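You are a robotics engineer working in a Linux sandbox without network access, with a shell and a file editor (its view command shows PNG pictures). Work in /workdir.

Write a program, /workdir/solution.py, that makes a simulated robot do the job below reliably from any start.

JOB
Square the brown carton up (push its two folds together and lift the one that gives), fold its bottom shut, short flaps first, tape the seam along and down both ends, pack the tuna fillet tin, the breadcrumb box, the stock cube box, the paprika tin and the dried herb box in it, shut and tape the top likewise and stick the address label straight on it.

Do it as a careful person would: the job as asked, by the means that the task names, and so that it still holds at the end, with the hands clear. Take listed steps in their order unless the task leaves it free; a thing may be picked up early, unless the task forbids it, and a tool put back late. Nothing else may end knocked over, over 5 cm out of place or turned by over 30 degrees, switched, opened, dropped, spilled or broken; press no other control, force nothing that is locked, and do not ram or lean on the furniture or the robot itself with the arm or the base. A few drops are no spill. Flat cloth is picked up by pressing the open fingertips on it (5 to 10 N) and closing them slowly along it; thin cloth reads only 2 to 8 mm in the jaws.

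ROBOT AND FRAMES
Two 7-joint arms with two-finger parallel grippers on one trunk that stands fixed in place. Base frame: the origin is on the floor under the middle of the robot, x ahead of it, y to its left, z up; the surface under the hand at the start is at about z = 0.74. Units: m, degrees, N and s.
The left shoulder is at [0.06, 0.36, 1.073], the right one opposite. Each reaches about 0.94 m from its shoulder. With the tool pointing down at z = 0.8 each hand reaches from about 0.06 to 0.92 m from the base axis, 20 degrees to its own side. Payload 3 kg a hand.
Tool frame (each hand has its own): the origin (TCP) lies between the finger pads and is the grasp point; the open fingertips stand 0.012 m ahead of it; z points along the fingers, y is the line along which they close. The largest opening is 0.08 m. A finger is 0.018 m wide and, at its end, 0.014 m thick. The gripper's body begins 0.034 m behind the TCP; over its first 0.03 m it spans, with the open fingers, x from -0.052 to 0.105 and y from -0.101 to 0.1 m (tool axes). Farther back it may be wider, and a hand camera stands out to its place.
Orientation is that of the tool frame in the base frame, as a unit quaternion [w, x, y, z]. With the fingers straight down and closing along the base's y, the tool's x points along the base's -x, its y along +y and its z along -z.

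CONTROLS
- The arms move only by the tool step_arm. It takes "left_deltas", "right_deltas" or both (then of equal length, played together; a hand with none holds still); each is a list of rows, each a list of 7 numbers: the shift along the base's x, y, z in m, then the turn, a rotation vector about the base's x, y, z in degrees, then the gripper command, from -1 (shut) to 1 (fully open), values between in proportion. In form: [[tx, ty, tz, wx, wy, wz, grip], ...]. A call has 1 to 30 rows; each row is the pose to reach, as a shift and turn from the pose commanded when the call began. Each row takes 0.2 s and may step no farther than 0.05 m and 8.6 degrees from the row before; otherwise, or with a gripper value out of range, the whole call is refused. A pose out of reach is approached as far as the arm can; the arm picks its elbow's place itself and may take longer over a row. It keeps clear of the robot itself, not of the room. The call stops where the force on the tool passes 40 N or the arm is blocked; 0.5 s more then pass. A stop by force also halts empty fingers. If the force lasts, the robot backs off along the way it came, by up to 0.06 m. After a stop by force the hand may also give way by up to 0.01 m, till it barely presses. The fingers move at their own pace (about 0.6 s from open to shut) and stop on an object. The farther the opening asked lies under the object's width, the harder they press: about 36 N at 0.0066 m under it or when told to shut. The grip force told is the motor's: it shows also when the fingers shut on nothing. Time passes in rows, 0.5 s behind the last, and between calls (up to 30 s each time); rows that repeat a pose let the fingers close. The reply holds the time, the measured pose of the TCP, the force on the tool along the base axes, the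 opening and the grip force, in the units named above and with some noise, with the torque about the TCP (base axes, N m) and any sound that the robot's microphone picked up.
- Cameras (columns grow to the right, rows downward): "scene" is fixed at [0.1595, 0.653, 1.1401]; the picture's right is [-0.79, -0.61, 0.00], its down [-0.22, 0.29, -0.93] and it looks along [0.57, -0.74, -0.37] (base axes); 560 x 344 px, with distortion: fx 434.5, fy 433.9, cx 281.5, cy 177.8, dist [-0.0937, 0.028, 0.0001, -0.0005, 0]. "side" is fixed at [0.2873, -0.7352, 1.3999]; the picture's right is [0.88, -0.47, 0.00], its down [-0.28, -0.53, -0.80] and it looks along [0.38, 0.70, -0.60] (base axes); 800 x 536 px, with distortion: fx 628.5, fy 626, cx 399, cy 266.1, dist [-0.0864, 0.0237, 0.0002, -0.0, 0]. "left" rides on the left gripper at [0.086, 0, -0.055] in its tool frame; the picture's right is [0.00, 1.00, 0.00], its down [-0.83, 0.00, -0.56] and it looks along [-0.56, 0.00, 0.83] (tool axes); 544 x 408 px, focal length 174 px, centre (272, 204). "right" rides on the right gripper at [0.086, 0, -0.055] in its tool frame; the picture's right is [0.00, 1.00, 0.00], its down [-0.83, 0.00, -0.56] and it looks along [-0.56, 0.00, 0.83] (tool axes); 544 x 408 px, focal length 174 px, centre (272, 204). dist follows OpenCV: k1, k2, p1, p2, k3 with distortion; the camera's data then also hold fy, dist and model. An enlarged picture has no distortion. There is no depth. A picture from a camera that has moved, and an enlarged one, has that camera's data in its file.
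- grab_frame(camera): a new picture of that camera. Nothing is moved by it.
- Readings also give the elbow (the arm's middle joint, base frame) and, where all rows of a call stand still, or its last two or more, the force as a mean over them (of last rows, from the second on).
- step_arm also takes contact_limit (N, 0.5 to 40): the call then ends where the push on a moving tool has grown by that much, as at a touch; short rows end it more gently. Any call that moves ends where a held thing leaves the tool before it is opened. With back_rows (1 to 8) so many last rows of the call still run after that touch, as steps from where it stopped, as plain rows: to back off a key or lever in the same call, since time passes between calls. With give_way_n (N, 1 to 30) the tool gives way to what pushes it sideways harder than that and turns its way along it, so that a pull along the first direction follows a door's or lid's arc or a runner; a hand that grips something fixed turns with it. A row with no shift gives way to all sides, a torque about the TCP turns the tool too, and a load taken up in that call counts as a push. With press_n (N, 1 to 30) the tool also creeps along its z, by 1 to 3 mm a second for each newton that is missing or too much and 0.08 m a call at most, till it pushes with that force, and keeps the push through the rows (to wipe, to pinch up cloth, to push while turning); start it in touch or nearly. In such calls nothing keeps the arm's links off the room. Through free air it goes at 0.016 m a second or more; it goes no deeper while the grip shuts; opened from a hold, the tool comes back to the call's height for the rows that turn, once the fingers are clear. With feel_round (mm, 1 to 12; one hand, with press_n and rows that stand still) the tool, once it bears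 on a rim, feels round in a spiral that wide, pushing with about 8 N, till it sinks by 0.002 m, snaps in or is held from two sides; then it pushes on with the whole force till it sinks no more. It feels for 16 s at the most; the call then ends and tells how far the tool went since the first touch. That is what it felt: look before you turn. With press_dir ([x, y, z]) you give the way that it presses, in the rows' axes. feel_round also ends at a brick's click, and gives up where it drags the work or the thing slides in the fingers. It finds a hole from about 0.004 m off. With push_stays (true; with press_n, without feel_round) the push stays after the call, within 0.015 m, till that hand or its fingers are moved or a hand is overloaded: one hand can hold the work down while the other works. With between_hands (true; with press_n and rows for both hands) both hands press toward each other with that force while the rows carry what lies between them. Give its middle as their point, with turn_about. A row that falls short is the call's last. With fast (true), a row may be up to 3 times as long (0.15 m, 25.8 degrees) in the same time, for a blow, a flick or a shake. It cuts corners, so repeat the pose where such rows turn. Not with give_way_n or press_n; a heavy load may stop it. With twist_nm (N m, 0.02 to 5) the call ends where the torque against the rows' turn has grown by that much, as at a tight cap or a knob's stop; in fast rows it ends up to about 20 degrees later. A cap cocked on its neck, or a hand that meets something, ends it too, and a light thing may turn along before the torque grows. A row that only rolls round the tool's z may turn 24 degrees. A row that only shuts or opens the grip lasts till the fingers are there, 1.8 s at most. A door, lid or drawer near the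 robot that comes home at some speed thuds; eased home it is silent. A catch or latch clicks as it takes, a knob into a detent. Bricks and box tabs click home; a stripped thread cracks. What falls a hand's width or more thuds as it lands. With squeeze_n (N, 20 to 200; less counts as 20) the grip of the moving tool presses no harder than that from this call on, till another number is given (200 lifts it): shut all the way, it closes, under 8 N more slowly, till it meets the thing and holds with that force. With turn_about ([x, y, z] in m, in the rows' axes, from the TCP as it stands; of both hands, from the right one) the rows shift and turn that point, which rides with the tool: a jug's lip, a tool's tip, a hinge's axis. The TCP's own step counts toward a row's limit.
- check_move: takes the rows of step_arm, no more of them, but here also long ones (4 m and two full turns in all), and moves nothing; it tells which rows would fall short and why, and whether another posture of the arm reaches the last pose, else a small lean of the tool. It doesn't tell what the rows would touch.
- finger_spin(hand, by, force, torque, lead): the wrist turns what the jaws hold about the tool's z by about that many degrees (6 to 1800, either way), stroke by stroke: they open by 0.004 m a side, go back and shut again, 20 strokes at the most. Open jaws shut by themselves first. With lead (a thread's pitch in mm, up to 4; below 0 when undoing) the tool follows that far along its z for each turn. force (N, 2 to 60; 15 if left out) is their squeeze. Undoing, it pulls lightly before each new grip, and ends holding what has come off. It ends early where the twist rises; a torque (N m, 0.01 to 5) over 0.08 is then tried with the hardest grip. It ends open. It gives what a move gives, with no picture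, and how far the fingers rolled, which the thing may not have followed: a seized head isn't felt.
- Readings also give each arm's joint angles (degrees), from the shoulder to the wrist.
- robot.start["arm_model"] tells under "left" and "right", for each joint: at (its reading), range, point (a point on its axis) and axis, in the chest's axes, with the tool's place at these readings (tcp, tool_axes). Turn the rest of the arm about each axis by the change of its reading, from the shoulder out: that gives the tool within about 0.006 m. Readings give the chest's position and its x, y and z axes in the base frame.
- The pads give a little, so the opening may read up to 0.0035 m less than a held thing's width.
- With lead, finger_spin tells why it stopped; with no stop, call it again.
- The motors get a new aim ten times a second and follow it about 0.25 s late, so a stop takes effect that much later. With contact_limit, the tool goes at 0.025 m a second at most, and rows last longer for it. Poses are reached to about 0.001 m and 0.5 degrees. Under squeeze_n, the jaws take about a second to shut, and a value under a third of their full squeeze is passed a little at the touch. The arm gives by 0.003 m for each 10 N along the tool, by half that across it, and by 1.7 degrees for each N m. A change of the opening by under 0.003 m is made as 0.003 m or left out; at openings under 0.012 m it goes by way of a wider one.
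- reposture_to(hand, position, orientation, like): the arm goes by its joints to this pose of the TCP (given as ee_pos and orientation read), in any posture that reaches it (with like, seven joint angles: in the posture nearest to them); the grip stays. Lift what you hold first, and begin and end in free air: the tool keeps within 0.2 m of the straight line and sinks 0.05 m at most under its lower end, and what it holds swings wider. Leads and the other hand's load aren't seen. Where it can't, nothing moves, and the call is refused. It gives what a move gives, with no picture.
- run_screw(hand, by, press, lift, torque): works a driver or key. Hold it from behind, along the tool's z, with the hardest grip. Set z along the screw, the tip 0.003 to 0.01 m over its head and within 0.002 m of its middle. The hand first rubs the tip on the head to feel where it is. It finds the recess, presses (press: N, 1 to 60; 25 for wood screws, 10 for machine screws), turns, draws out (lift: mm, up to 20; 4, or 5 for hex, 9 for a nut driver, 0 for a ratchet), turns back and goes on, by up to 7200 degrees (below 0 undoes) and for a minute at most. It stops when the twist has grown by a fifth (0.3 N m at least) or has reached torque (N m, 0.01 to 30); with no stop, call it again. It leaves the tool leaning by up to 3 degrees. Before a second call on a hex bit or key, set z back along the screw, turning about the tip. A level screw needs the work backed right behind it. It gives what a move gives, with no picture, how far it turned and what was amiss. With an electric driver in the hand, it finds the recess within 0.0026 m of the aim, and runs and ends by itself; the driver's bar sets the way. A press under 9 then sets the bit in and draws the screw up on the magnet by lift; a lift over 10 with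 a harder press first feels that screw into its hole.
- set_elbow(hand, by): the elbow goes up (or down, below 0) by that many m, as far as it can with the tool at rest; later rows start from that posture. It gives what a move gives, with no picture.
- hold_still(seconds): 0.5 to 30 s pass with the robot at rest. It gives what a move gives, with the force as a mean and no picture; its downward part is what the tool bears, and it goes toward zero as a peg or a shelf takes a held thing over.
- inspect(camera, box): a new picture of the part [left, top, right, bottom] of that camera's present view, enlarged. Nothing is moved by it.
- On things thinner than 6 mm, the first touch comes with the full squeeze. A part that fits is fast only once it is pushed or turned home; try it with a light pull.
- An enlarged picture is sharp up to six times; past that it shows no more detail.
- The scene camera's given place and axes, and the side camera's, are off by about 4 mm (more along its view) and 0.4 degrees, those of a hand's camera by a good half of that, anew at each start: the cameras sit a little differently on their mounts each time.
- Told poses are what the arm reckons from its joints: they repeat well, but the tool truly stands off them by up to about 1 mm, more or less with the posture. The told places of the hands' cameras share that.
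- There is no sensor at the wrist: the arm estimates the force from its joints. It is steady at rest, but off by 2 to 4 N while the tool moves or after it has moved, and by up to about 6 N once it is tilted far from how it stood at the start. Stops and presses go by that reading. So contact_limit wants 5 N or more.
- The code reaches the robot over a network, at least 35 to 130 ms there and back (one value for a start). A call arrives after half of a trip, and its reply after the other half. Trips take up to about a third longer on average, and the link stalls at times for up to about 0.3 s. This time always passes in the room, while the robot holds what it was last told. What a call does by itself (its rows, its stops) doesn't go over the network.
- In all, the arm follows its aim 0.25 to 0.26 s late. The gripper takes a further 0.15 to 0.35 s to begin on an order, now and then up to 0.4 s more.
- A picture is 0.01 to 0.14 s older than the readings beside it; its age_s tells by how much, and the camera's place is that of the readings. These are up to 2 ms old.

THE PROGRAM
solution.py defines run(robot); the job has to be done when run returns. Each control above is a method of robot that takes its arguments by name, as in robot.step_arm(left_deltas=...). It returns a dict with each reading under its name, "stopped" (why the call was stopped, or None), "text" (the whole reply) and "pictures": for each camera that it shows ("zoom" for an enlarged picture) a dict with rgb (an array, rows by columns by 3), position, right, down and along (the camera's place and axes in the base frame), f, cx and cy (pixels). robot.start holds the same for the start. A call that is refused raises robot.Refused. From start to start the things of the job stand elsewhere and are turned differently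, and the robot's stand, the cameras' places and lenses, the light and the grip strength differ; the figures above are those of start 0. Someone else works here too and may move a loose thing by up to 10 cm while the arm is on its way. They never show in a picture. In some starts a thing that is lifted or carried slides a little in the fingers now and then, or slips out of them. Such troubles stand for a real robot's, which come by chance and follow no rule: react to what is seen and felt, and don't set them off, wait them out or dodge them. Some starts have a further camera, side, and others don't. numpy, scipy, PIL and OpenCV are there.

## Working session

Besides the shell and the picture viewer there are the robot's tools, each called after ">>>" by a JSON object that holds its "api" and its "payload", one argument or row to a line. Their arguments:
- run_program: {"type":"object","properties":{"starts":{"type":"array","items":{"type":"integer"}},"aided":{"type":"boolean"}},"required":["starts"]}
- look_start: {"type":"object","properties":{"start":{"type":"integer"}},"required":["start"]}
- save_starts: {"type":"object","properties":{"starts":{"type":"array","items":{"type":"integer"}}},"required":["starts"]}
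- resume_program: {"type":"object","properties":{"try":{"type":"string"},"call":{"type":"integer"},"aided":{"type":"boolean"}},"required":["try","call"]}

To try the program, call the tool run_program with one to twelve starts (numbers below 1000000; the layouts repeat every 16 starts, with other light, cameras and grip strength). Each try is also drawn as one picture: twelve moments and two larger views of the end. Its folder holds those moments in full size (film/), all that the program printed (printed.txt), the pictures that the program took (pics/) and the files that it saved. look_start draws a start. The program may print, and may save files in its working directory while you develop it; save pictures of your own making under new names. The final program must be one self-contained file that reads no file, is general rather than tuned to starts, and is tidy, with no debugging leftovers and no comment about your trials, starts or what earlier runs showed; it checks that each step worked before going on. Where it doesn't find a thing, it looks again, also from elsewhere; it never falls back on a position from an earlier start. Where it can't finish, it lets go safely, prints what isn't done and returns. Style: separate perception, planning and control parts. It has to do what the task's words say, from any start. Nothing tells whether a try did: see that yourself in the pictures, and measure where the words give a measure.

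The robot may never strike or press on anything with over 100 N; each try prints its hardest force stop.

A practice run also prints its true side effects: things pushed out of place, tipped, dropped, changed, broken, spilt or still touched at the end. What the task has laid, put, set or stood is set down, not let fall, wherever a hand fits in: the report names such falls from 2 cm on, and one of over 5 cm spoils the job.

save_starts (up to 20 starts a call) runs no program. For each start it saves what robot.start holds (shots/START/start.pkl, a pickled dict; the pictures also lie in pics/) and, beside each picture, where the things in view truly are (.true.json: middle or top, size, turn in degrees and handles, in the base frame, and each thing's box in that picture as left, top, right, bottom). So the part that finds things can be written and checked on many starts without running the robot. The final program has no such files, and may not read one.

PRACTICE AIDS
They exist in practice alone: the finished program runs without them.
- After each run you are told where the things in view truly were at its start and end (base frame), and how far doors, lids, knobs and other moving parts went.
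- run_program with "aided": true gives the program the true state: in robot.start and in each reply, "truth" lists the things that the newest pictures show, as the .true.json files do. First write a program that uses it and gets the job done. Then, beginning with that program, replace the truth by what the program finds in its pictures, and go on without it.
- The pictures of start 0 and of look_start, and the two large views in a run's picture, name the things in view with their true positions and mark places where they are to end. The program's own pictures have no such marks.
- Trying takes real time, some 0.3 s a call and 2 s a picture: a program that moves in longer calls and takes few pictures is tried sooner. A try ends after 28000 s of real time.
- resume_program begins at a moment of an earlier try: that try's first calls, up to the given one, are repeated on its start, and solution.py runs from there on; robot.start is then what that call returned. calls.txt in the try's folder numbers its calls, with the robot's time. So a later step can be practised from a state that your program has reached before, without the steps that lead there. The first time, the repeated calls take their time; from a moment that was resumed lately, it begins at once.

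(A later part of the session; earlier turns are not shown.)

```bash
cd /workdir && sed -n 1,420p src/e_job.py
```

```text
# =============================================================================
# The job
# =============================================================================

class Job:
    """The steps of the job. Each begins with a look, so that it can be tried again."""

    def __init__(self, robot):
        self.arms = Arms(robot)
        self.eyes = Eyes(self.arms)
        self.mat = self.carton = self.views = self.label = self.clutter = None
        self.gun = self.gun_home = self.seat = self.hanging = None
        self.goods = dict.fromkeys(GOODS)       # those still to be packed, as last seen

    def steps(self):
        return [("look the bench over", self.survey),
                ("square the carton up", self.square_up),
                ("stand the carton on end", self.stand_up),
                ("fold the bottom's short flaps", self.fold_short_flaps),
                ("shut and tape the bottom", self.seal),
                ("turn the carton over", self.turn_over),
                ("spread the top's long flaps", self.open_top),
                *((f"pack the {name}", partial(self.pack, name)) for name in GOODS),
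                ("fold the top's short flaps", self.fold_short_flaps),
                ("shut and tape the top", self.seal),
                ("stick the label on", self.stick_label)]

    # ---- looking --------------------------------------------------------------------------------

    def survey(self):
        for y in (-0.3, -0.5, -0.15):
            self.arms.travel({"left": above("left", 0.6, y + 0.45), "right": above("right", 0.6, y)})
            views = [self.eyes.wide(hand) for hand in HANDS]
            self.mat = find_mat(views[1])
            if self.mat is not None:
                break
        expect(self.mat is not None, "the mat is not to be seen")
        self.arms.travel({hand: beside(hand, work_spot(self.mat)) for hand in HANDS})
        views += [self.eyes.zoom(hand, mat_box(self.mat).corners(), 0.025) for hand in HANDS]
        self.eyes.mounts, self.mat = calibrate_mounts(views, HANDS * 2, self.mat)
        self.clutter = Clutter(self.mat)
        self.look_for_gun()
        self.look_at_goods()

    def search(self, hand, places, reach, find):
        """Look at the bench round each place in turn, until the thing is found."""
        for x, y in places:
            self.arms.travel({hand: above(hand, min(x - 0.04, 0.68), y)})
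            found = find(self.eyes.zoom(hand, Box(np.array([x, y, TABLE + 0.04]), 0, (*reach, 0.08)).corners()))
            if found is not None:
                return found
        return None

    def look_for_gun(self):
        places = [(0.7, self.mat[1] - offset) for offset in (0.33, 0.42, 0.22)]
        gun = self.search("right", places, (0.42, 0.3), find_gun)
        expect(gun, "the tape gun is not to be seen")
        self.gun = gun

    def look_at_goods(self, wanted="label"):
        """Note where the goods, the label and the clutter are; look further until the wanted thing shows."""
        def note(view):
            found = {name: find_good(view, name) for name in self.goods}
            self.goods.update({name: box for name, box in found.items() if box})
            found["label"] = find_label(view, LABEL_HEIGHT)
            self.label = found["label"] or self.label
            if self.label:
                carton = carton_boxes(self.carton) if self.carton and not self.carton.lying else []
                self.clutter.update(view, [*filter(None, self.goods.values()), *label_boxes(self.label), mat_box(self.mat), *carton])
            return found[wanted]

        places = [(x, self.mat[1] + offset) for x, offset in ((0.73, 0.35), (0.66, 0.28), (0.73, 0.48), (0.6, 0.45))]
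        expect(self.search("left", places, (0.44, 0.44), note), f"the {wanted} is not to be seen")

    def obstacles(self, but=None):
        goods = [box for name, box in self.goods.items() if box and name != but]
        return [self.clutter, *gun_boxes(self.gun), *label_boxes(self.label), *goods]

    def locate(self, guess, unsure=(), hands=HANDS, skew_spread=3, others=()):
        """Find the carton, which has about this shape or one of the others, from beside it."""
        for margin, aside in ((0.06 if others else 0.008, 0), (0.1, 0), (0.1, -0.06)):
            self.arms.move_both({hand: beside(hand, guess.centre + X * aside) for hand in hands})
            self.views = [self.eyes.zoom(hand, carton_strokes(guess)[:, 0], margin) for hand in hands]
            carton, support = max((find_carton(self.views, shape, self.mat, unsure, skew_spread) for shape in (guess, *others)),
                                  key=lambda found: found[1])
            if support > 0.55 and np.linalg.norm(carton.centre - guess.centre) < margin + 0.03:
                break
        if "left" in hands:
            self.arms.shift("left", Y * 0.1)
        expect(support > 0.55, "the carton is not to be seen as it should be")
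        self.carton = carton
        return carton

    def locate_flat(self):
        for x, margin in ((0.62, 0.045), (0.56, 0.12), (0.68, 0.12)):
            self.arms.travel({"right": above("right", x, self.mat[1])})
            views = [self.eyes.zoom("right", mat_box(self.mat).corners(), margin)]
            guess = place_carton(views, Carton(*self.mat[:2], -90, FLAT_SKEW, lying=True), self.mat, 60)
            self.carton, support = fit_carton(views, guess, 0.1, 0.1)
            if support > 0.5:
                return self.carton
        raise Stalled("the flat carton is not to be seen")

    # ---- squaring up ----------------------------------------------------------------------------

    def square_up(self):
        if self.carton and self.carton.skew > 62:
            return
        goal = plan_squaring(self.mat, self.obstacles())
        merit = partial(squaring_merit, mat=self.mat, obstacles=self.obstacles())
        for slides in range(6):
            flat = self.locate_flat()
            near = np.linalg.norm(flat.centre - goal.centre) < 0.015 and abs(flat.yaw - goal.yaw) < 2.5 + 0.5 * slides
            if near and merit(flat) > merit(goal) - 0.003 * (1 + slides):
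                break
            self.slide_flat(flat, goal)
        else:
            raise Stalled("the flat carton does not slide into place")
        arms, path = self.arms, Squaring(flat)
        apart = path.both(FLAT_SKEW, -0.013)
        arms.travel({hand: shifted(pose, Z * 0.012) for hand, pose in apart.items()})
        arms.move_both(apart, path.both(FLAT_SKEW, 0.016), step=0.004, rest=2)
        arms.move_both(*(path.both(angle, 0.016) for angle in (4, 6, 8, 10, 13, 16, 20)), step=0.003)
        expect(-arms.force("left") @ flat.along > 12, "the fold does not rise")
        arms.move_both(*(path.both(angle, np.interp(angle, (66, 72), (0.004, 0.002)), np.interp(angle, (66, 84), (0, 0.005)))
                         for angle in range(24, 85, 6)), step=0.01, rest=1)
        arms.shift("left", Z * 0.003 - flat.along * 0.012, Z * 0.1 - flat.along * 0.05)
        arms.travel({"left": beside("left", flat.centre + Y * 0.1)})
        # Card springs back, so the folds are bent well past square.
        arms.move("right", *(path.right(angle, 0, np.interp(angle, (100, 125), (0.005, 0.007)))
                             for angle in (*range(90, 130, 6), 134)), step=0.015, rest=1)
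        arms.move("right", *(path.right(angle, 0, np.interp(angle, (100, 125), (-0.003, 0.005)))
                             for angle in range(128, 73, -6)), step=0.015, rest=1)
        arms.shift("right", flat.along * 0.03 + Z * 0.05, flat.along * 0.03 + Z * 0.15)
        expect(self.locate(path.result(76), skew_spread=8).skew > 62, "the carton does not stay open")

    def slide_flat(self, flat, goal):
        arms = self.arms
        arms.travel({"right": Pose(at_height(flat.centre, MAT + 0.028), down(flat.yaw + 90), OPEN)})
        arms.move("right", Pose(), press_n=6, rest=8)
        arms.move("right", *sliding(flat, goal, self.mat, arms.aim["right"].point[2]), press_n=6, step=0.01, turn=2)
        arms.shift("right", Z * 0.1)

    def stand_up(self):
        """Take the carton by a flap and stand it on the work spot."""
        arms, carton = self.arms, self.carton
        goal = Carton(*work_spot(self.mat)[:2], 6, carton.skew, on_flaps=True)
        if np.linalg.norm(carton.centre - goal.centre) < 0.025 and abs(carton.yaw - goal.yaw) < 10:
            return
        grasp = pinch(carton, upper_hinge(carton), 60) if carton.lying else standing(carton)
        back = -grasp.frame[:, 2]
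        under = np.cross(grasp.frame[:, 2], carton.along) * carton.lying
        arms.travel({"left": beside("left", goal.centre + Y * 0.15),
                     "right": shifted(grasp, back * 0.08 + Z * 0.06)._replace(opening=OPEN)})
        arms.move("right", shifted(grasp, under * 0.015 + back * 0.05), shifted(grasp, under * 0.015))
        arms.move("right", shifted(grasp, under * 0.01)._replace(opening=0.03), grasp._replace(opening=SHUT), step=0.003, rest=3)
        try:
            expect(arms.pose("right").opening > 0.0015, "the fingers miss the flap")
            arms.move("right", *(standing_up(carton) if carton.lying else [shifted(grasp, Z * 0.04)]))
            arms.move("right", shifted(standing(goal), Z * 0.025), rest=1)
            arms.move("right", shifted(standing(goal), -Z * 0.008), step=0.004, contact_limit=8)
        finally:
            arms.grip("right", 0.04)
        arms.shift("right", Z * 0.07)
        arms.park("right")
        self.locate(goal)

    # ---- flaps ----------------------------------------------------------------------------------

    def spread_long_flaps(self, angle):
        """Bend both long flaps outward, so that a hand has room between them."""
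        def fingers(angle, radius, gap=0.0):
            return {hand: spreading(self.carton, hand, angle, radius, gap) for hand in HANDS}

        inside = fingers(0, 0.058, 0.012)
        self.arms.move_both({hand: shifted(pose, Z * 0.055) for hand, pose in inside.items()}, inside)
        self.arms.move_both(*(fingers(bend, np.interp(bend, (60, 70), (0.058, 0.05))) for bend in (*range(0, angle, 10), angle)),
                            step=0.008, rest=1)
        sprung = 0.55 * (angle - 8)
        self.arms.move_both(*(fingers(bend, 0.055) for bend in np.arange(angle - 10, sprung - 20, -10)), step=0.015)
        self.arms.move_both({hand: shifted(self.arms.aim[hand], Z * 0.08 + Y * SIDE[hand] * 0.02) for hand in HANDS})
        self.locate(self.carton.with_folds(left=-sprung, right=-sprung), HANDS)

    def open_top(self):
        self.spread_long_flaps(165)
        expect(max(self.carton.fold(hand) for hand in HANDS) < -70, "the long flaps do not stay spread")

    def fold_short_flaps(self):
        self.locate(self.carton, WALLS)
        if max(self.carton.fold(hand) for hand in HANDS) > -25:
            self.spread_long_flaps(80)
        for name in ("near", "far"):
            carton, start = self.carton, self.carton.fold(name)
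            if start > 48:
                continue
            tips = [folding_short(carton, name, angle)
                    for angle in (start, *(a for a in (5, 10, 15, 22, *range(30, 121, 10), 125) if a > start + 2))]
            self.arms.move("right", shifted(tips[0], Z * 0.04), shifted(tips[0], Z * 0.008), rest=2)
            self.arms.move("right", *tips, step=0.006, rest=1)
            self.arms.move("right", *(folding_short(carton, name, angle) for angle in range(120, 49, -10)), step=0.012)
            self.arms.shift("right", Z * 0.09)
            self.locate(replace(carton.with_folds(**{name: 62}), skew=max(carton.skew, 86)), [name])
            expect(self.carton.fold(name) > 48, f"the {name} flap does not stay folded")

    def fold_long_flap(self, hand, offset=0.0):
        carton, start = self.carton, self.carton.fold(hand)
        outward = carton.wall(hand)[1]
        behind = folding_long(carton, hand, start - 21, offset)
        self.arms.move(hand, shifted(behind, Z * 0.12 + outward * 0.06), shifted(behind, outward * 0.05), behind)
        self.arms.move(hand, *(folding_long(carton, hand, angle, offset) for angle in np.arange(90, start - 15, -10)[::-1]),
                       step=0.009, rest=1)

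    def shut_long_flaps(self):
        """Fold the long flaps over the short ones; the left hand ends holding both down at the near end."""
        arms, carton = self.arms, self.carton
        if carton.fold("right") < 0:
            hold = holding_short(carton)
            arms.move("right", shifted(hold, Z * 0.1), shifted(hold, Z * 0.045))
            arms.move("right", hold, step=0.008, rest=1)
            self.fold_long_flap("left")
            arms.shift("right", Z * 0.12, Z * 0.12 - carton.across * 0.15)
        else:
            self.fold_long_flap("left")
        self.fold_long_flap("right", 0.05)
        arms.move("right", folding_long(carton, "right", 96, 0.05), step=0.004)
        arms.move("left", on_lid(carton, -0.04, 0.027, 0.002), on_lid(carton, -0.06, 0.02, 0.002, 20),
                  on_lid(carton, -0.07, 0, 0.002, 45), step=0.01, turn=4)
        arms.move("left", on_lid(carton, -0.07, 0, -0.006, 45), step=0.004, rest=1)
        arms.shift("right", Z * 0.05 - carton.across * 0.05, Z * 0.1 - carton.across * 0.16)
        self.locate(replace(carton, flaps=(90,) * 4), hands=["right"])

    # ---- taping ---------------------------------------------------------------------------------

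    def seal(self):
        self.shut_long_flaps()
        self.take_gun()
        try:
            self.lay_tape()
        finally:
            self.put_gun_back()
        self.arms.shift("left", (Z + Y) * 0.05, Z * 0.12 + Y * 0.12)
        carton = self.locate(self.carton)
        expect(tape_cover(self.views, carton) > 0.9, "the tape does not cover the seam")
        self.gun, self.gun_home = self.gun_home, None

    def take_gun(self):
        arms = self.arms
        self.look_for_gun()
        for _ in range(6):
            seen, grasp = self.gun, gun_grasp(self.gun)
            arms.travel({"right": shifted(grasp, Z * 0.15 - heading(seen.yaw) * 0.01)})
            gun = find_gun(self.eyes.zoom("right", Box(seen.hub - heading(seen.yaw) * 0.05, seen.yaw, (0.24, 0.2, 0)).corners()))
            if gun is None or np.linalg.norm(gun.hub - seen.hub) > 0.01:
                self.look_for_gun()
                continue
            self.gun, grasp = gun, gun_grasp(gun)
            arms.move("right", shifted(grasp, Z * 0.045))
            if not arms.move("right", grasp, step=0.004, contact_limit=10) and 0.016 < arms.grip("right", SHUT) < 0.027:
                self.gun_home = self.gun_home or gun
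                with suppress(Stalled):
                    arms.shift("right", *(Z * height for height in (0.004, 0.012, 0.025, 0.25)), step=GENTLE)
                if arms.pose("right").opening > 0.016:
                    return
            arms.grip("right", grasp.opening)
        raise Stalled("the tape gun cannot be grasped")

    def look_at_seat(self):
        self.seat = find_seat(self.eyes.wide("right"), self.arms.pose("right"))
        return self.seat

    def check_seat(self):
        expect(self.look_at_seat() and self.seat.slide < 0.025, "the tape gun has slipped")
        self.hanging = self.arms.force("right")

    def put_gun_back(self):
        arms, rest = self.arms, gun_grasp(self.gun_home)
        away = unit(at_height(arms.aim["right"].point - self.carton.centre, 0))
        with suppress(Stalled):
            arms.shift("right", away * 0.015 + Z * 0.01, Z * 0.12 - self.carton.across * 0.17, step=GENTLE)
        arms.move("right", Pose(gun_swing(self.carton) + Z * 0.03, rest.frame), step=GENTLE)
        place = seated(rest, self.look_at_seat() or Seat(0, 0, 0))._replace(opening=SHUT)
        with suppress(Stalled):
            arms.move("right", shifted(place, Z * 0.27), shifted(place, Z * 0.02), step=GENTLE)
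            arms.move("right", shifted(place, -Z * 0.001), step=0.004, contact_limit=12)
        arms.grip("right", rest.opening)
        arms.shift("right", Z * 0.25)

    def roll(self, *places, step=0.005):
        """Take the roller through these places; tells whether tape came off the roll."""
        self.arms.move("right", *(seated(rolling(self.carton, *place), self.seat) for place in places), step=step, turn=4)
        expect("thud" not in self.arms.heard, "the tape gun has slipped")
        return "rip" in self.arms.heard

    def start_strip(self, place, inward, depth):
        """Ease the roller against the card until it lays tape or bears down firmly; gives the place to roll on from."""
        for travelled in np.arange(0, depth, 0.002):
            if self.roll(np.add(place, np.multiply(inward, travelled))):
                return np.add(place, np.multiply(inward, travelled + 0.001))
            if (self.arms.force("right") - self.hanging)[2] > 10:
                return np.add(place, np.multiply(inward, travelled - 0.001))
        raise Stalled("the tape does not take")

    def roll_along_top(self, place, until, lean):
        """Roll toward the robot, bearing down more wherever the roll falls silent."""
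        silent, count = 0.0, int((place[0] - until) / 0.012) + 1
        stride = np.array([until - place[0], 0, lean - place[2]]) / count
        for _ in range(count):
            place = place + stride
            silent = 0.0 if self.roll(place, step=0.007) else silent - stride[0]
            if silent > 0.03:
                place, silent = self.start_strip(place, (0, -1, 0), 0.008), 0.0
        return place

    def lay_tape(self):
        """Up the far wall, along the seam, down the near wall, and cut."""
        arms, carton = self.arms, self.carton
        ready = rolling(carton, END + 0.022, 0.03, 5)
        arms.move("right", Pose(gun_swing(carton)), Pose(frame=ready.frame), shifted(ready, -carton.across * 0.03), step=GENTLE)
        self.check_seat()
        self.roll((END + 0.022, 0.03, 5), (END + 0.022, -0.04, 5), step=GENTLE)
        along, _, _ = self.start_strip((END + 0.014, -0.04, 5), (-1, 0, 0), 0.022)
        self.roll((along, -0.04, 5), (along, -0.027, 5))
        if not self.roll((along, -0.009, 5)):
            along, _, _ = self.start_strip((along - 0.001, -0.009, 5), (-1, 0, 0), 0.008)
        self.roll((along, -0.007, 5), (along + 0.009, -0.002, 5))
        self.check_seat()
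        self.roll((along + 0.006, 0.013, 10), (END, 0.017, 15), (END - 0.012, 0.017, 25))
        place = self.start_strip((END - 0.012, 0.015, 25), (0, -1, 0), 0.022)
        place = self.roll_along_top(place, 0.02, 25)
        side = on_lid(carton, 0.02, 0.055, 0.004)
        arms.shift("left", Z * 0.02, Z * 0.05 + carton.across * 0.1)
        arms.move("left", shifted(side, Z * 0.03 + carton.across * 0.06), side)
        arms.move("left", Pose(), press_n=14, press_dir=[0, 0, -1], push_stays=True, rest=8)
        place = self.roll_along_top(place, -0.04, 50)
        _, height, _ = self.roll_along_top(place, 0.004 - END, 50)
        self.roll((0.004 - END, height + 0.009, 50), (-END - 0.02, height + 0.009, 50),
                  (-END - 0.029, 0.004, 50), (-END - 0.029, -0.018, 50))
        along, _, _ = self.start_strip((-END - 0.021, -0.018, 50), (1, 0, 0), 0.024)
        if not self.roll((along, -0.012, 50), (along, -0.043, 50)):
            along, _, _ = self.start_strip((along + 0.001, -0.043, 50), (1, 0, 0), 0.008)
        for lean in range(46, 25, -4):
            self.roll((along, -0.043, lean))
            if "snap" in arms.heard:
                break
        cut = "snap" in arms.heard
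        self.roll((along - 0.035, -0.043, lean), step=0.01)
        expect(cut, "the tape does not part on the blade")

    # ---- turning over ---------------------------------------------------------------------------

    def turn_over(self):
        carton, spot = self.carton, work_spot(self.mat)
        if not carton.on_flaps:
            return
        on_end = spot + X * 0.01 + Z * (END - BOARD / 2)
        self.turn_quarter(carton.centre - carton.along * 0.03, carton.yaw, -50, on_end + Z * 0.03)
        upright = Carton(*spot[:2], 0, 180 - carton.skew)
        self.turn_quarter(on_end + [-0.024, 0, 0.04], 0, -80, upright.centre + [0.04, 0, 0.0255])
        self.locate(upright, WALLS)

    def turn_quarter(self, start, yaw, roll, goal):
        """Clamp the long walls at one point, tip the carton away from the robot, and set that point down at the goal."""
        def raised(poses, height):
            return {hand: shifted(pose, Z * height) for hand, pose in poses.items()}

        arms, squeeze, lift = self.arms, -0.004, MAT + 0.195
        arms.move_both(raised(clamping(start, yaw, roll, 0.045), 0.08), clamping(start, yaw, roll, 0.016))
        arms.move_both(clamping(start, yaw, roll, squeeze), step=0.005, rest=1)
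        expect((arms.force("left") - arms.force("right"))[1] > 6, "the hands do not meet the carton")
        arms.move_both(*(clamping(at_height(start + (goal - start) * share, lift), yaw * (1 - share), roll + 90 * share, squeeze)
                         for share in np.linspace(0, 1, 7)), clamping(goal + Z * 0.01, 0, roll + 90, squeeze), step=0.02, turn=5)
        arms.move_both(clamping(goal, 0, roll + 90, squeeze), clamping(goal, 0, roll + 90, 0.012), step=0.004)
        arms.move_both(raised(clamping(goal, 0, roll + 90, 0.047), 0.08))

    # ---- packing --------------------------------------------------------------------------------

    def pack(self, name):
        for _ in range(10):
            self.arms.park("right")
            try:
                self.look_at_goods(name)
                obstacles = self.obstacles(but=name) + carton_boxes(self.carton)
                kind, plan = plan_packing(name, self.goods[name], self.carton, obstacles)
                expect(plan, "no hand can get at it")
            except Stalled:
                if not self.shows_inside(name, "left"):
                    raise
                break
            plan = self.close_in(name, plan)
            if plan and kind == "drag":
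                self.drag(plan)
            elif plan and self.transfer(plan, kind == "pack") and kind == "pack" and self.shows_inside(name, plan.hand):
                break
        else:
            raise Stalled("it does not stay in the fingers")
        del self.goods[name]

    def shows_inside(self, name, hand):
        self.arms.travel({hand: peering(self.carton, self.arms.aim[hand].frame)}, CARRY + 0.04)
        return lies_in(self.eyes.zoom(hand, self.carton.panels()[::3, 0], 0.04), self.carton, name)

    def close_in(self, name, plan):
        """Hover over a thing and correct the plan by a close look; gives None if the thing has moved."""
        box = self.goods[name]
        if plan.hand == "right":
            self.arms.park("left")
        self.arms.travel({plan.hand: shifted(plan.grasp, -plan.grasp.frame[:, 2] * 0.11)}, CARRY + 0.06)
        seen = find_good(self.eyes.zoom(plan.hand, replace(box, size=tuple(np.add(box.size, (0.04, 0.04, 0)))).corners()), name)
        if seen is None or np.linalg.norm(seen.centre - box.centre) > 0.008:
            return None
        return plan._replace(grasp=carried(plan.grasp, box, replace(seen, yaw=box.yaw + wrap(seen.yaw - box.yaw, 180))))

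    def drag(self, plan):
        arms, (_, hand, press, release) = self.arms, plan
        arms.move(hand, shifted(press, -press.frame[:, 2] * 0.03), shifted(press, Z * 0.004))
        arms.move(hand, Pose(), press_n=5, press_dir=[0, 0, -1], rest=6)
        arms.move(hand, Pose(at_height(release.point, arms.aim[hand].point[2])), press_n=5, press_dir=[0, 0, -1], step=0.008)
        arms.shift(hand, Z * 0.01, Z * 0.01 - press.frame[:, 2] * 0.1)
```

```bash
cd /workdir && sed -n 420,530p src/e_job.py; cat build.py; cat dev/t_g3.py; cat dev/t_pack.py; cat dev/src.py
```

```text
        arms.shift(hand, Z * 0.01, Z * 0.01 - press.frame[:, 2] * 0.1)

    def transfer(self, plan, inside):
        """Pick a thing up and set it down; tells whether it got there."""
        arms, (_, hand, grasp, release) = self.arms, plan
        try:
            return self.pick(hand, grasp) and self.put(hand, release, inside)
        except Stalled as trouble:
            print(f"Trying again: {trouble}.")
            if arms.aim[hand].opening == SHUT and arms.pose(hand).opening > grasp.opening - PLAY - 0.006:
                self.put(hand, grasp, False)
            arms.back_off(hand)
            return False

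    def pick(self, hand, grasp):
        arms, back = self.arms, -grasp.frame[:, 2]
        arms.move(hand, shifted(grasp, back * 0.025))
        held = not arms.move(hand, grasp, step=0.004, contact_limit=10) and abs(arms.grip(hand, SHUT) - grasp.opening + PLAY) < 0.006
        if not held:
            arms.grip(hand, grasp.opening)
        arms.move(hand, Pose(grasp.point + Z * 0.01), Pose(grasp.point + Z * 0.01 + back * 0.07), step=GENTLE)
        return held

    def put(self, hand, release, inside):
        arms = self.arms
        over = Pose(at_height(release.point, CARRY), release.frame)
        entry = shifted(over, self.carton.across * 0.16) if inside else over
        arms.travel({hand: entry}, CARRY)
        arms.move(hand, over, Pose(release.point + Z * 0.015))
        arms.move(hand, Pose(release.point), step=0.004, contact_limit=10)
        arms.grip(hand, release.opening - 0.004)
        arms.move(hand, Pose(release.point - release.frame[:, 2] * 0.11))
        return True

    # ---- label ----------------------------------------------------------------------------------

    def stick_label(self):
        arms = self.arms
        self.look_at_goods()
        grasp, ahead = label_grasp(self.label), heading(self.label.yaw)
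        arms.travel({"left": shifted(grasp, Z * 0.06 - ahead * 0.08)})
        arms.move("left", shifted(grasp, -ahead * 0.04))
        arms.move("left", grasp, step=0.008, rest=1)
        arms.grip("left", SHUT)
        arms.shift("left", Z * 0.01 - ahead * 0.02, Z * 0.04 - ahead * 0.05, Z * 0.1 - ahead * 0.1, step=0.006)
        carton = self.locate(self.carton, hands=["right"])
        arms.park("right")
        path = laying_label(carton)
        arms.travel({"left": shifted(path[0], Z * 0.04 - carton.along * 0.018)}, carton.lid[2] + 0.15)
        arms.move("left", *path, step=0.005)
        arms.grip("left", 0.012)
        arms.shift("left", -carton.along * 0.03, step=0.003)
        arms.shift("left", Z * 0.05 - carton.along * 0.06, step=0.01)
        arms.park("left")
        for along in (0.04, 0, -0.04):
            dab = Pose(label_place(carton) + carton.along * along + Z * TIP, down(carton.yaw), 0.03)
            arms.travel({"right": shifted(dab, Z * 0.01)}, carton.lid[2] + 0.03)
            arms.move("right", shifted(dab, -Z * 0.003), step=0.004, rest=1)
        arms.travel({"right": above("right", carton.x, carton.y)})
        label = find_label(self.eyes.zoom("right", carton_strokes(carton)[:, 0]), carton.lid[2])
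        expect(label and abs(label.yaw - carton.yaw) < 6, "the label does not lie straight on the carton")

    # ---- when a step stalls ---------------------------------------------------------------------

    def attempt(self, title, step):
        """Try a step up to three times; tells whether it was done."""
        for tries in range(3):
            try:
                if tries:
                    self.take_stock()
                step()
                return True
            except Stalled as trouble:
                print(f"Could not {title}: {trouble}.")
                self.let_go()
        return False

    def let_go(self):
        for move, hand in product((self.arms.back_off, self.arms.park), HANDS):
            with suppress(Stalled):
                move(hand)

    def take_stock(self):
        """See how the carton was left."""
        known = self.carton
        if known and known.lying:
            upended = [Carton(*work_spot(self.mat)[:2], yaw, 75, on_flaps=True) for yaw in (-75, 0)]
            self.locate(known, skew_spread=8, others=[*upended, *(replace(known, skew=skew) for skew in range(15, 80, 15))])
        elif known:
            turned = [Carton(*work_spot(self.mat)[:2], 0)] if known.on_flaps else []
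            self.locate(known, WALLS, others=[replace(known, flaps=(62, 30, 62, 30)), *turned])


def run(robot):
    job = Job(robot)
    steps = job.steps()
    for index, (title, step) in enumerate(steps):
        if not job.attempt(title, step):
            print("Not done: " + "; ".join(title for title, _ in steps[index:]) + ".")
            return
    job.let_go()
    print("The carton is packed, taped and labelled.")
"""python build.py            -> final solution.py
   python build.py 'args'     -> with the dev tail, calling dev_run(robot, args)"""
import glob,sys
s=''.join(open(f).read() for f in sorted(glob.glob('/workdir/src/*.py')))
if len(sys.argv)>1: s+=open('/workdir/dev/tail.py').read()+f'\ndef run(robot): dev_run(robot, {sys.argv[1]})\n'
if len(sys.argv)>2: s+='\ndef experiment(job):\n    arms=job.arms\n'+''.join('    '+l for l in open(sys.argv[2]))
compile(s,'solution.py','exec'); open('/workdir/solution.py','w').write(s); print(len(s.splitlines()),'lines')
import pickle,sys,glob
exec(open('/workdir/dev/src.py').read())
np.set_printoptions(precision=3,suppress=True)
MIS=[]; _fb=fit_box
def fit_box(*a):
    r=_fb(*a); MIS.append(r); return r
err={'search':[],'close_in':[]}
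for r in sys.argv[1:]:
  for d in pickle.load(open(f'/workdir/runs/{r}/data.pkl','rb')):
    w=d['who'][-1:] and d['who'][-1]
    if w in('search','close_in') and 'look_for_gun' not in d['who']:
        v=View(d['picture'],d['gains'],d['mount'])
        for name in GOODS:
            t=d['truth'].get(name)
            out=t and t['centre'][1]>d['mat'][1]+0.1
            if w=='close_in' and not (out and np.hypot(*(np.array(t['centre'])-(d['pose'][0]+0.11*d['pose'][1][:,2]))[:2])<0.03): continue
            MIS.clear(); b=find_good(v,name,w=='close_in')
            ms=np.array([m*1000 for _,m in MIS])
            if out and b:
                e=(b.centre-t['centre'])*1000; ey=wrap(b.yaw-t['yaw'],180); err[w].append([*e,ey,ms.min()])
                if np.linalg.norm(e)>5 or abs(ey)>6 or b.size!=GOODS[name]: print('ERR',r,d['call'],w,name,e,round(ey),b.size,ms)
            elif out: print('MISS',r,d['call'],w,name,t['centre'],ms)
            elif b and b.centre[1]>d['mat'][1]+0.1: print('FALSE',r,d['call'],w,name,b.centre,ms)
for k,e in err.items():
    e=np.array(e); print(k,len(e),'mean',e.mean(0),'std',e.std(0),'max',np.abs(e).max(0))
from t_plan import *
for s in map(int,sys.argv[1:]) if sys.argv[1:] else range(16):
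    goods,gun,label,mat,fixed=scene(s); D=survey(s); G=white_balance(D['wide_left'][0]); v=View(D['goods2'][0],G,np.zeros(6))
    c=Clutter(v,list(goods.values())+label_boxes(label)+[mat_box(mat)])
    w=work_spot(mat); up=Carton(w[0],w[1],0,92.5); left=dict(goods); print(s,end=' ')
    for n in GOODS:
        b=left.pop(n); ob=[c]+gun_boxes(gun)+label_boxes(label)+list(left.values())+carton_boxes(up); t0=time.time(); print(n[:4],end=' ')
        for k in range(4):
            kind,tr=plan_packing(n,b,up,ob)
            if not tr: print('NONE',end=' '); break
            print(f'{kind if kind!="pack" else ""}{tr.room*1000:.0f}{tr.hand[0]}',end=' ')
            if kind=='pack': break
            turn=tr.release.frame@tr.grasp.frame.T
            b=Box(tr.release.point+turn@(b.centre-tr.grasp.point),b.yaw+yaw_of(turn[:,0]),b.size)
            print(f'L{np.degrees(np.arccos(-tr.grasp.frame[2,2])):.0f}>{b.centre[0]:.2f},{b.centre[1]-mat[1]:.2f}',end=' ')
        print(f'({time.time()-t0:.0f}s)' if time.time()-t0>1 else '',end='| ')
    print()
import glob
for f in sorted(glob.glob('/workdir/src/*.py')): exec(compile(open(f).read(),f,'exec'))
np.set_printoptions(precision=3,suppress=True,linewidth=170)
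```

```bash
cd /workdir; ls dev; ls runs | tail -30; nproc; free -g
```

```text
__pycache__
colstat.py
data.py
e.py
e1.py
ed.py
ends.py
kin.py
layouts.py
lib.py
moved.py
ortho.py
pr.sh
reach1.py
reach2.py
src.py
steps.py
t_a.py
t_cal.py
t_cal2.py
t_cal3.py
t_clut.py
t_col.py
t_draw.py
t_flat.py
t_fold.py
t_g2.py
t_g3.py
t_goods.py
t_gun.py
t_hand.py
t_hand2.py
t_loc.py
t_mat.py
t_p12.py
t_pack.py
t_pinch.py
t_plan.py
t_roll.py
t_sq.py
t_tape.py
t_why.py
tail.py
059_start11
059_start12
059_start13
059_start14
059_start15
059_start9
060_start1
061_start1
062_start14
063_start14
064_start14
065_start14
066_start14
067_start14
068_start14
069_start14
070_start14
071_start0
072_start14
073_start14
074_start14
075_start0
076_start1
076_start12
077_start1
077_start5
078_start11
078_start14
078_start3
078_start6
2
               total        used        free      shared  buff/cache   available
Mem:               3           0           3           0           0           3
Swap:              0           0           0
```

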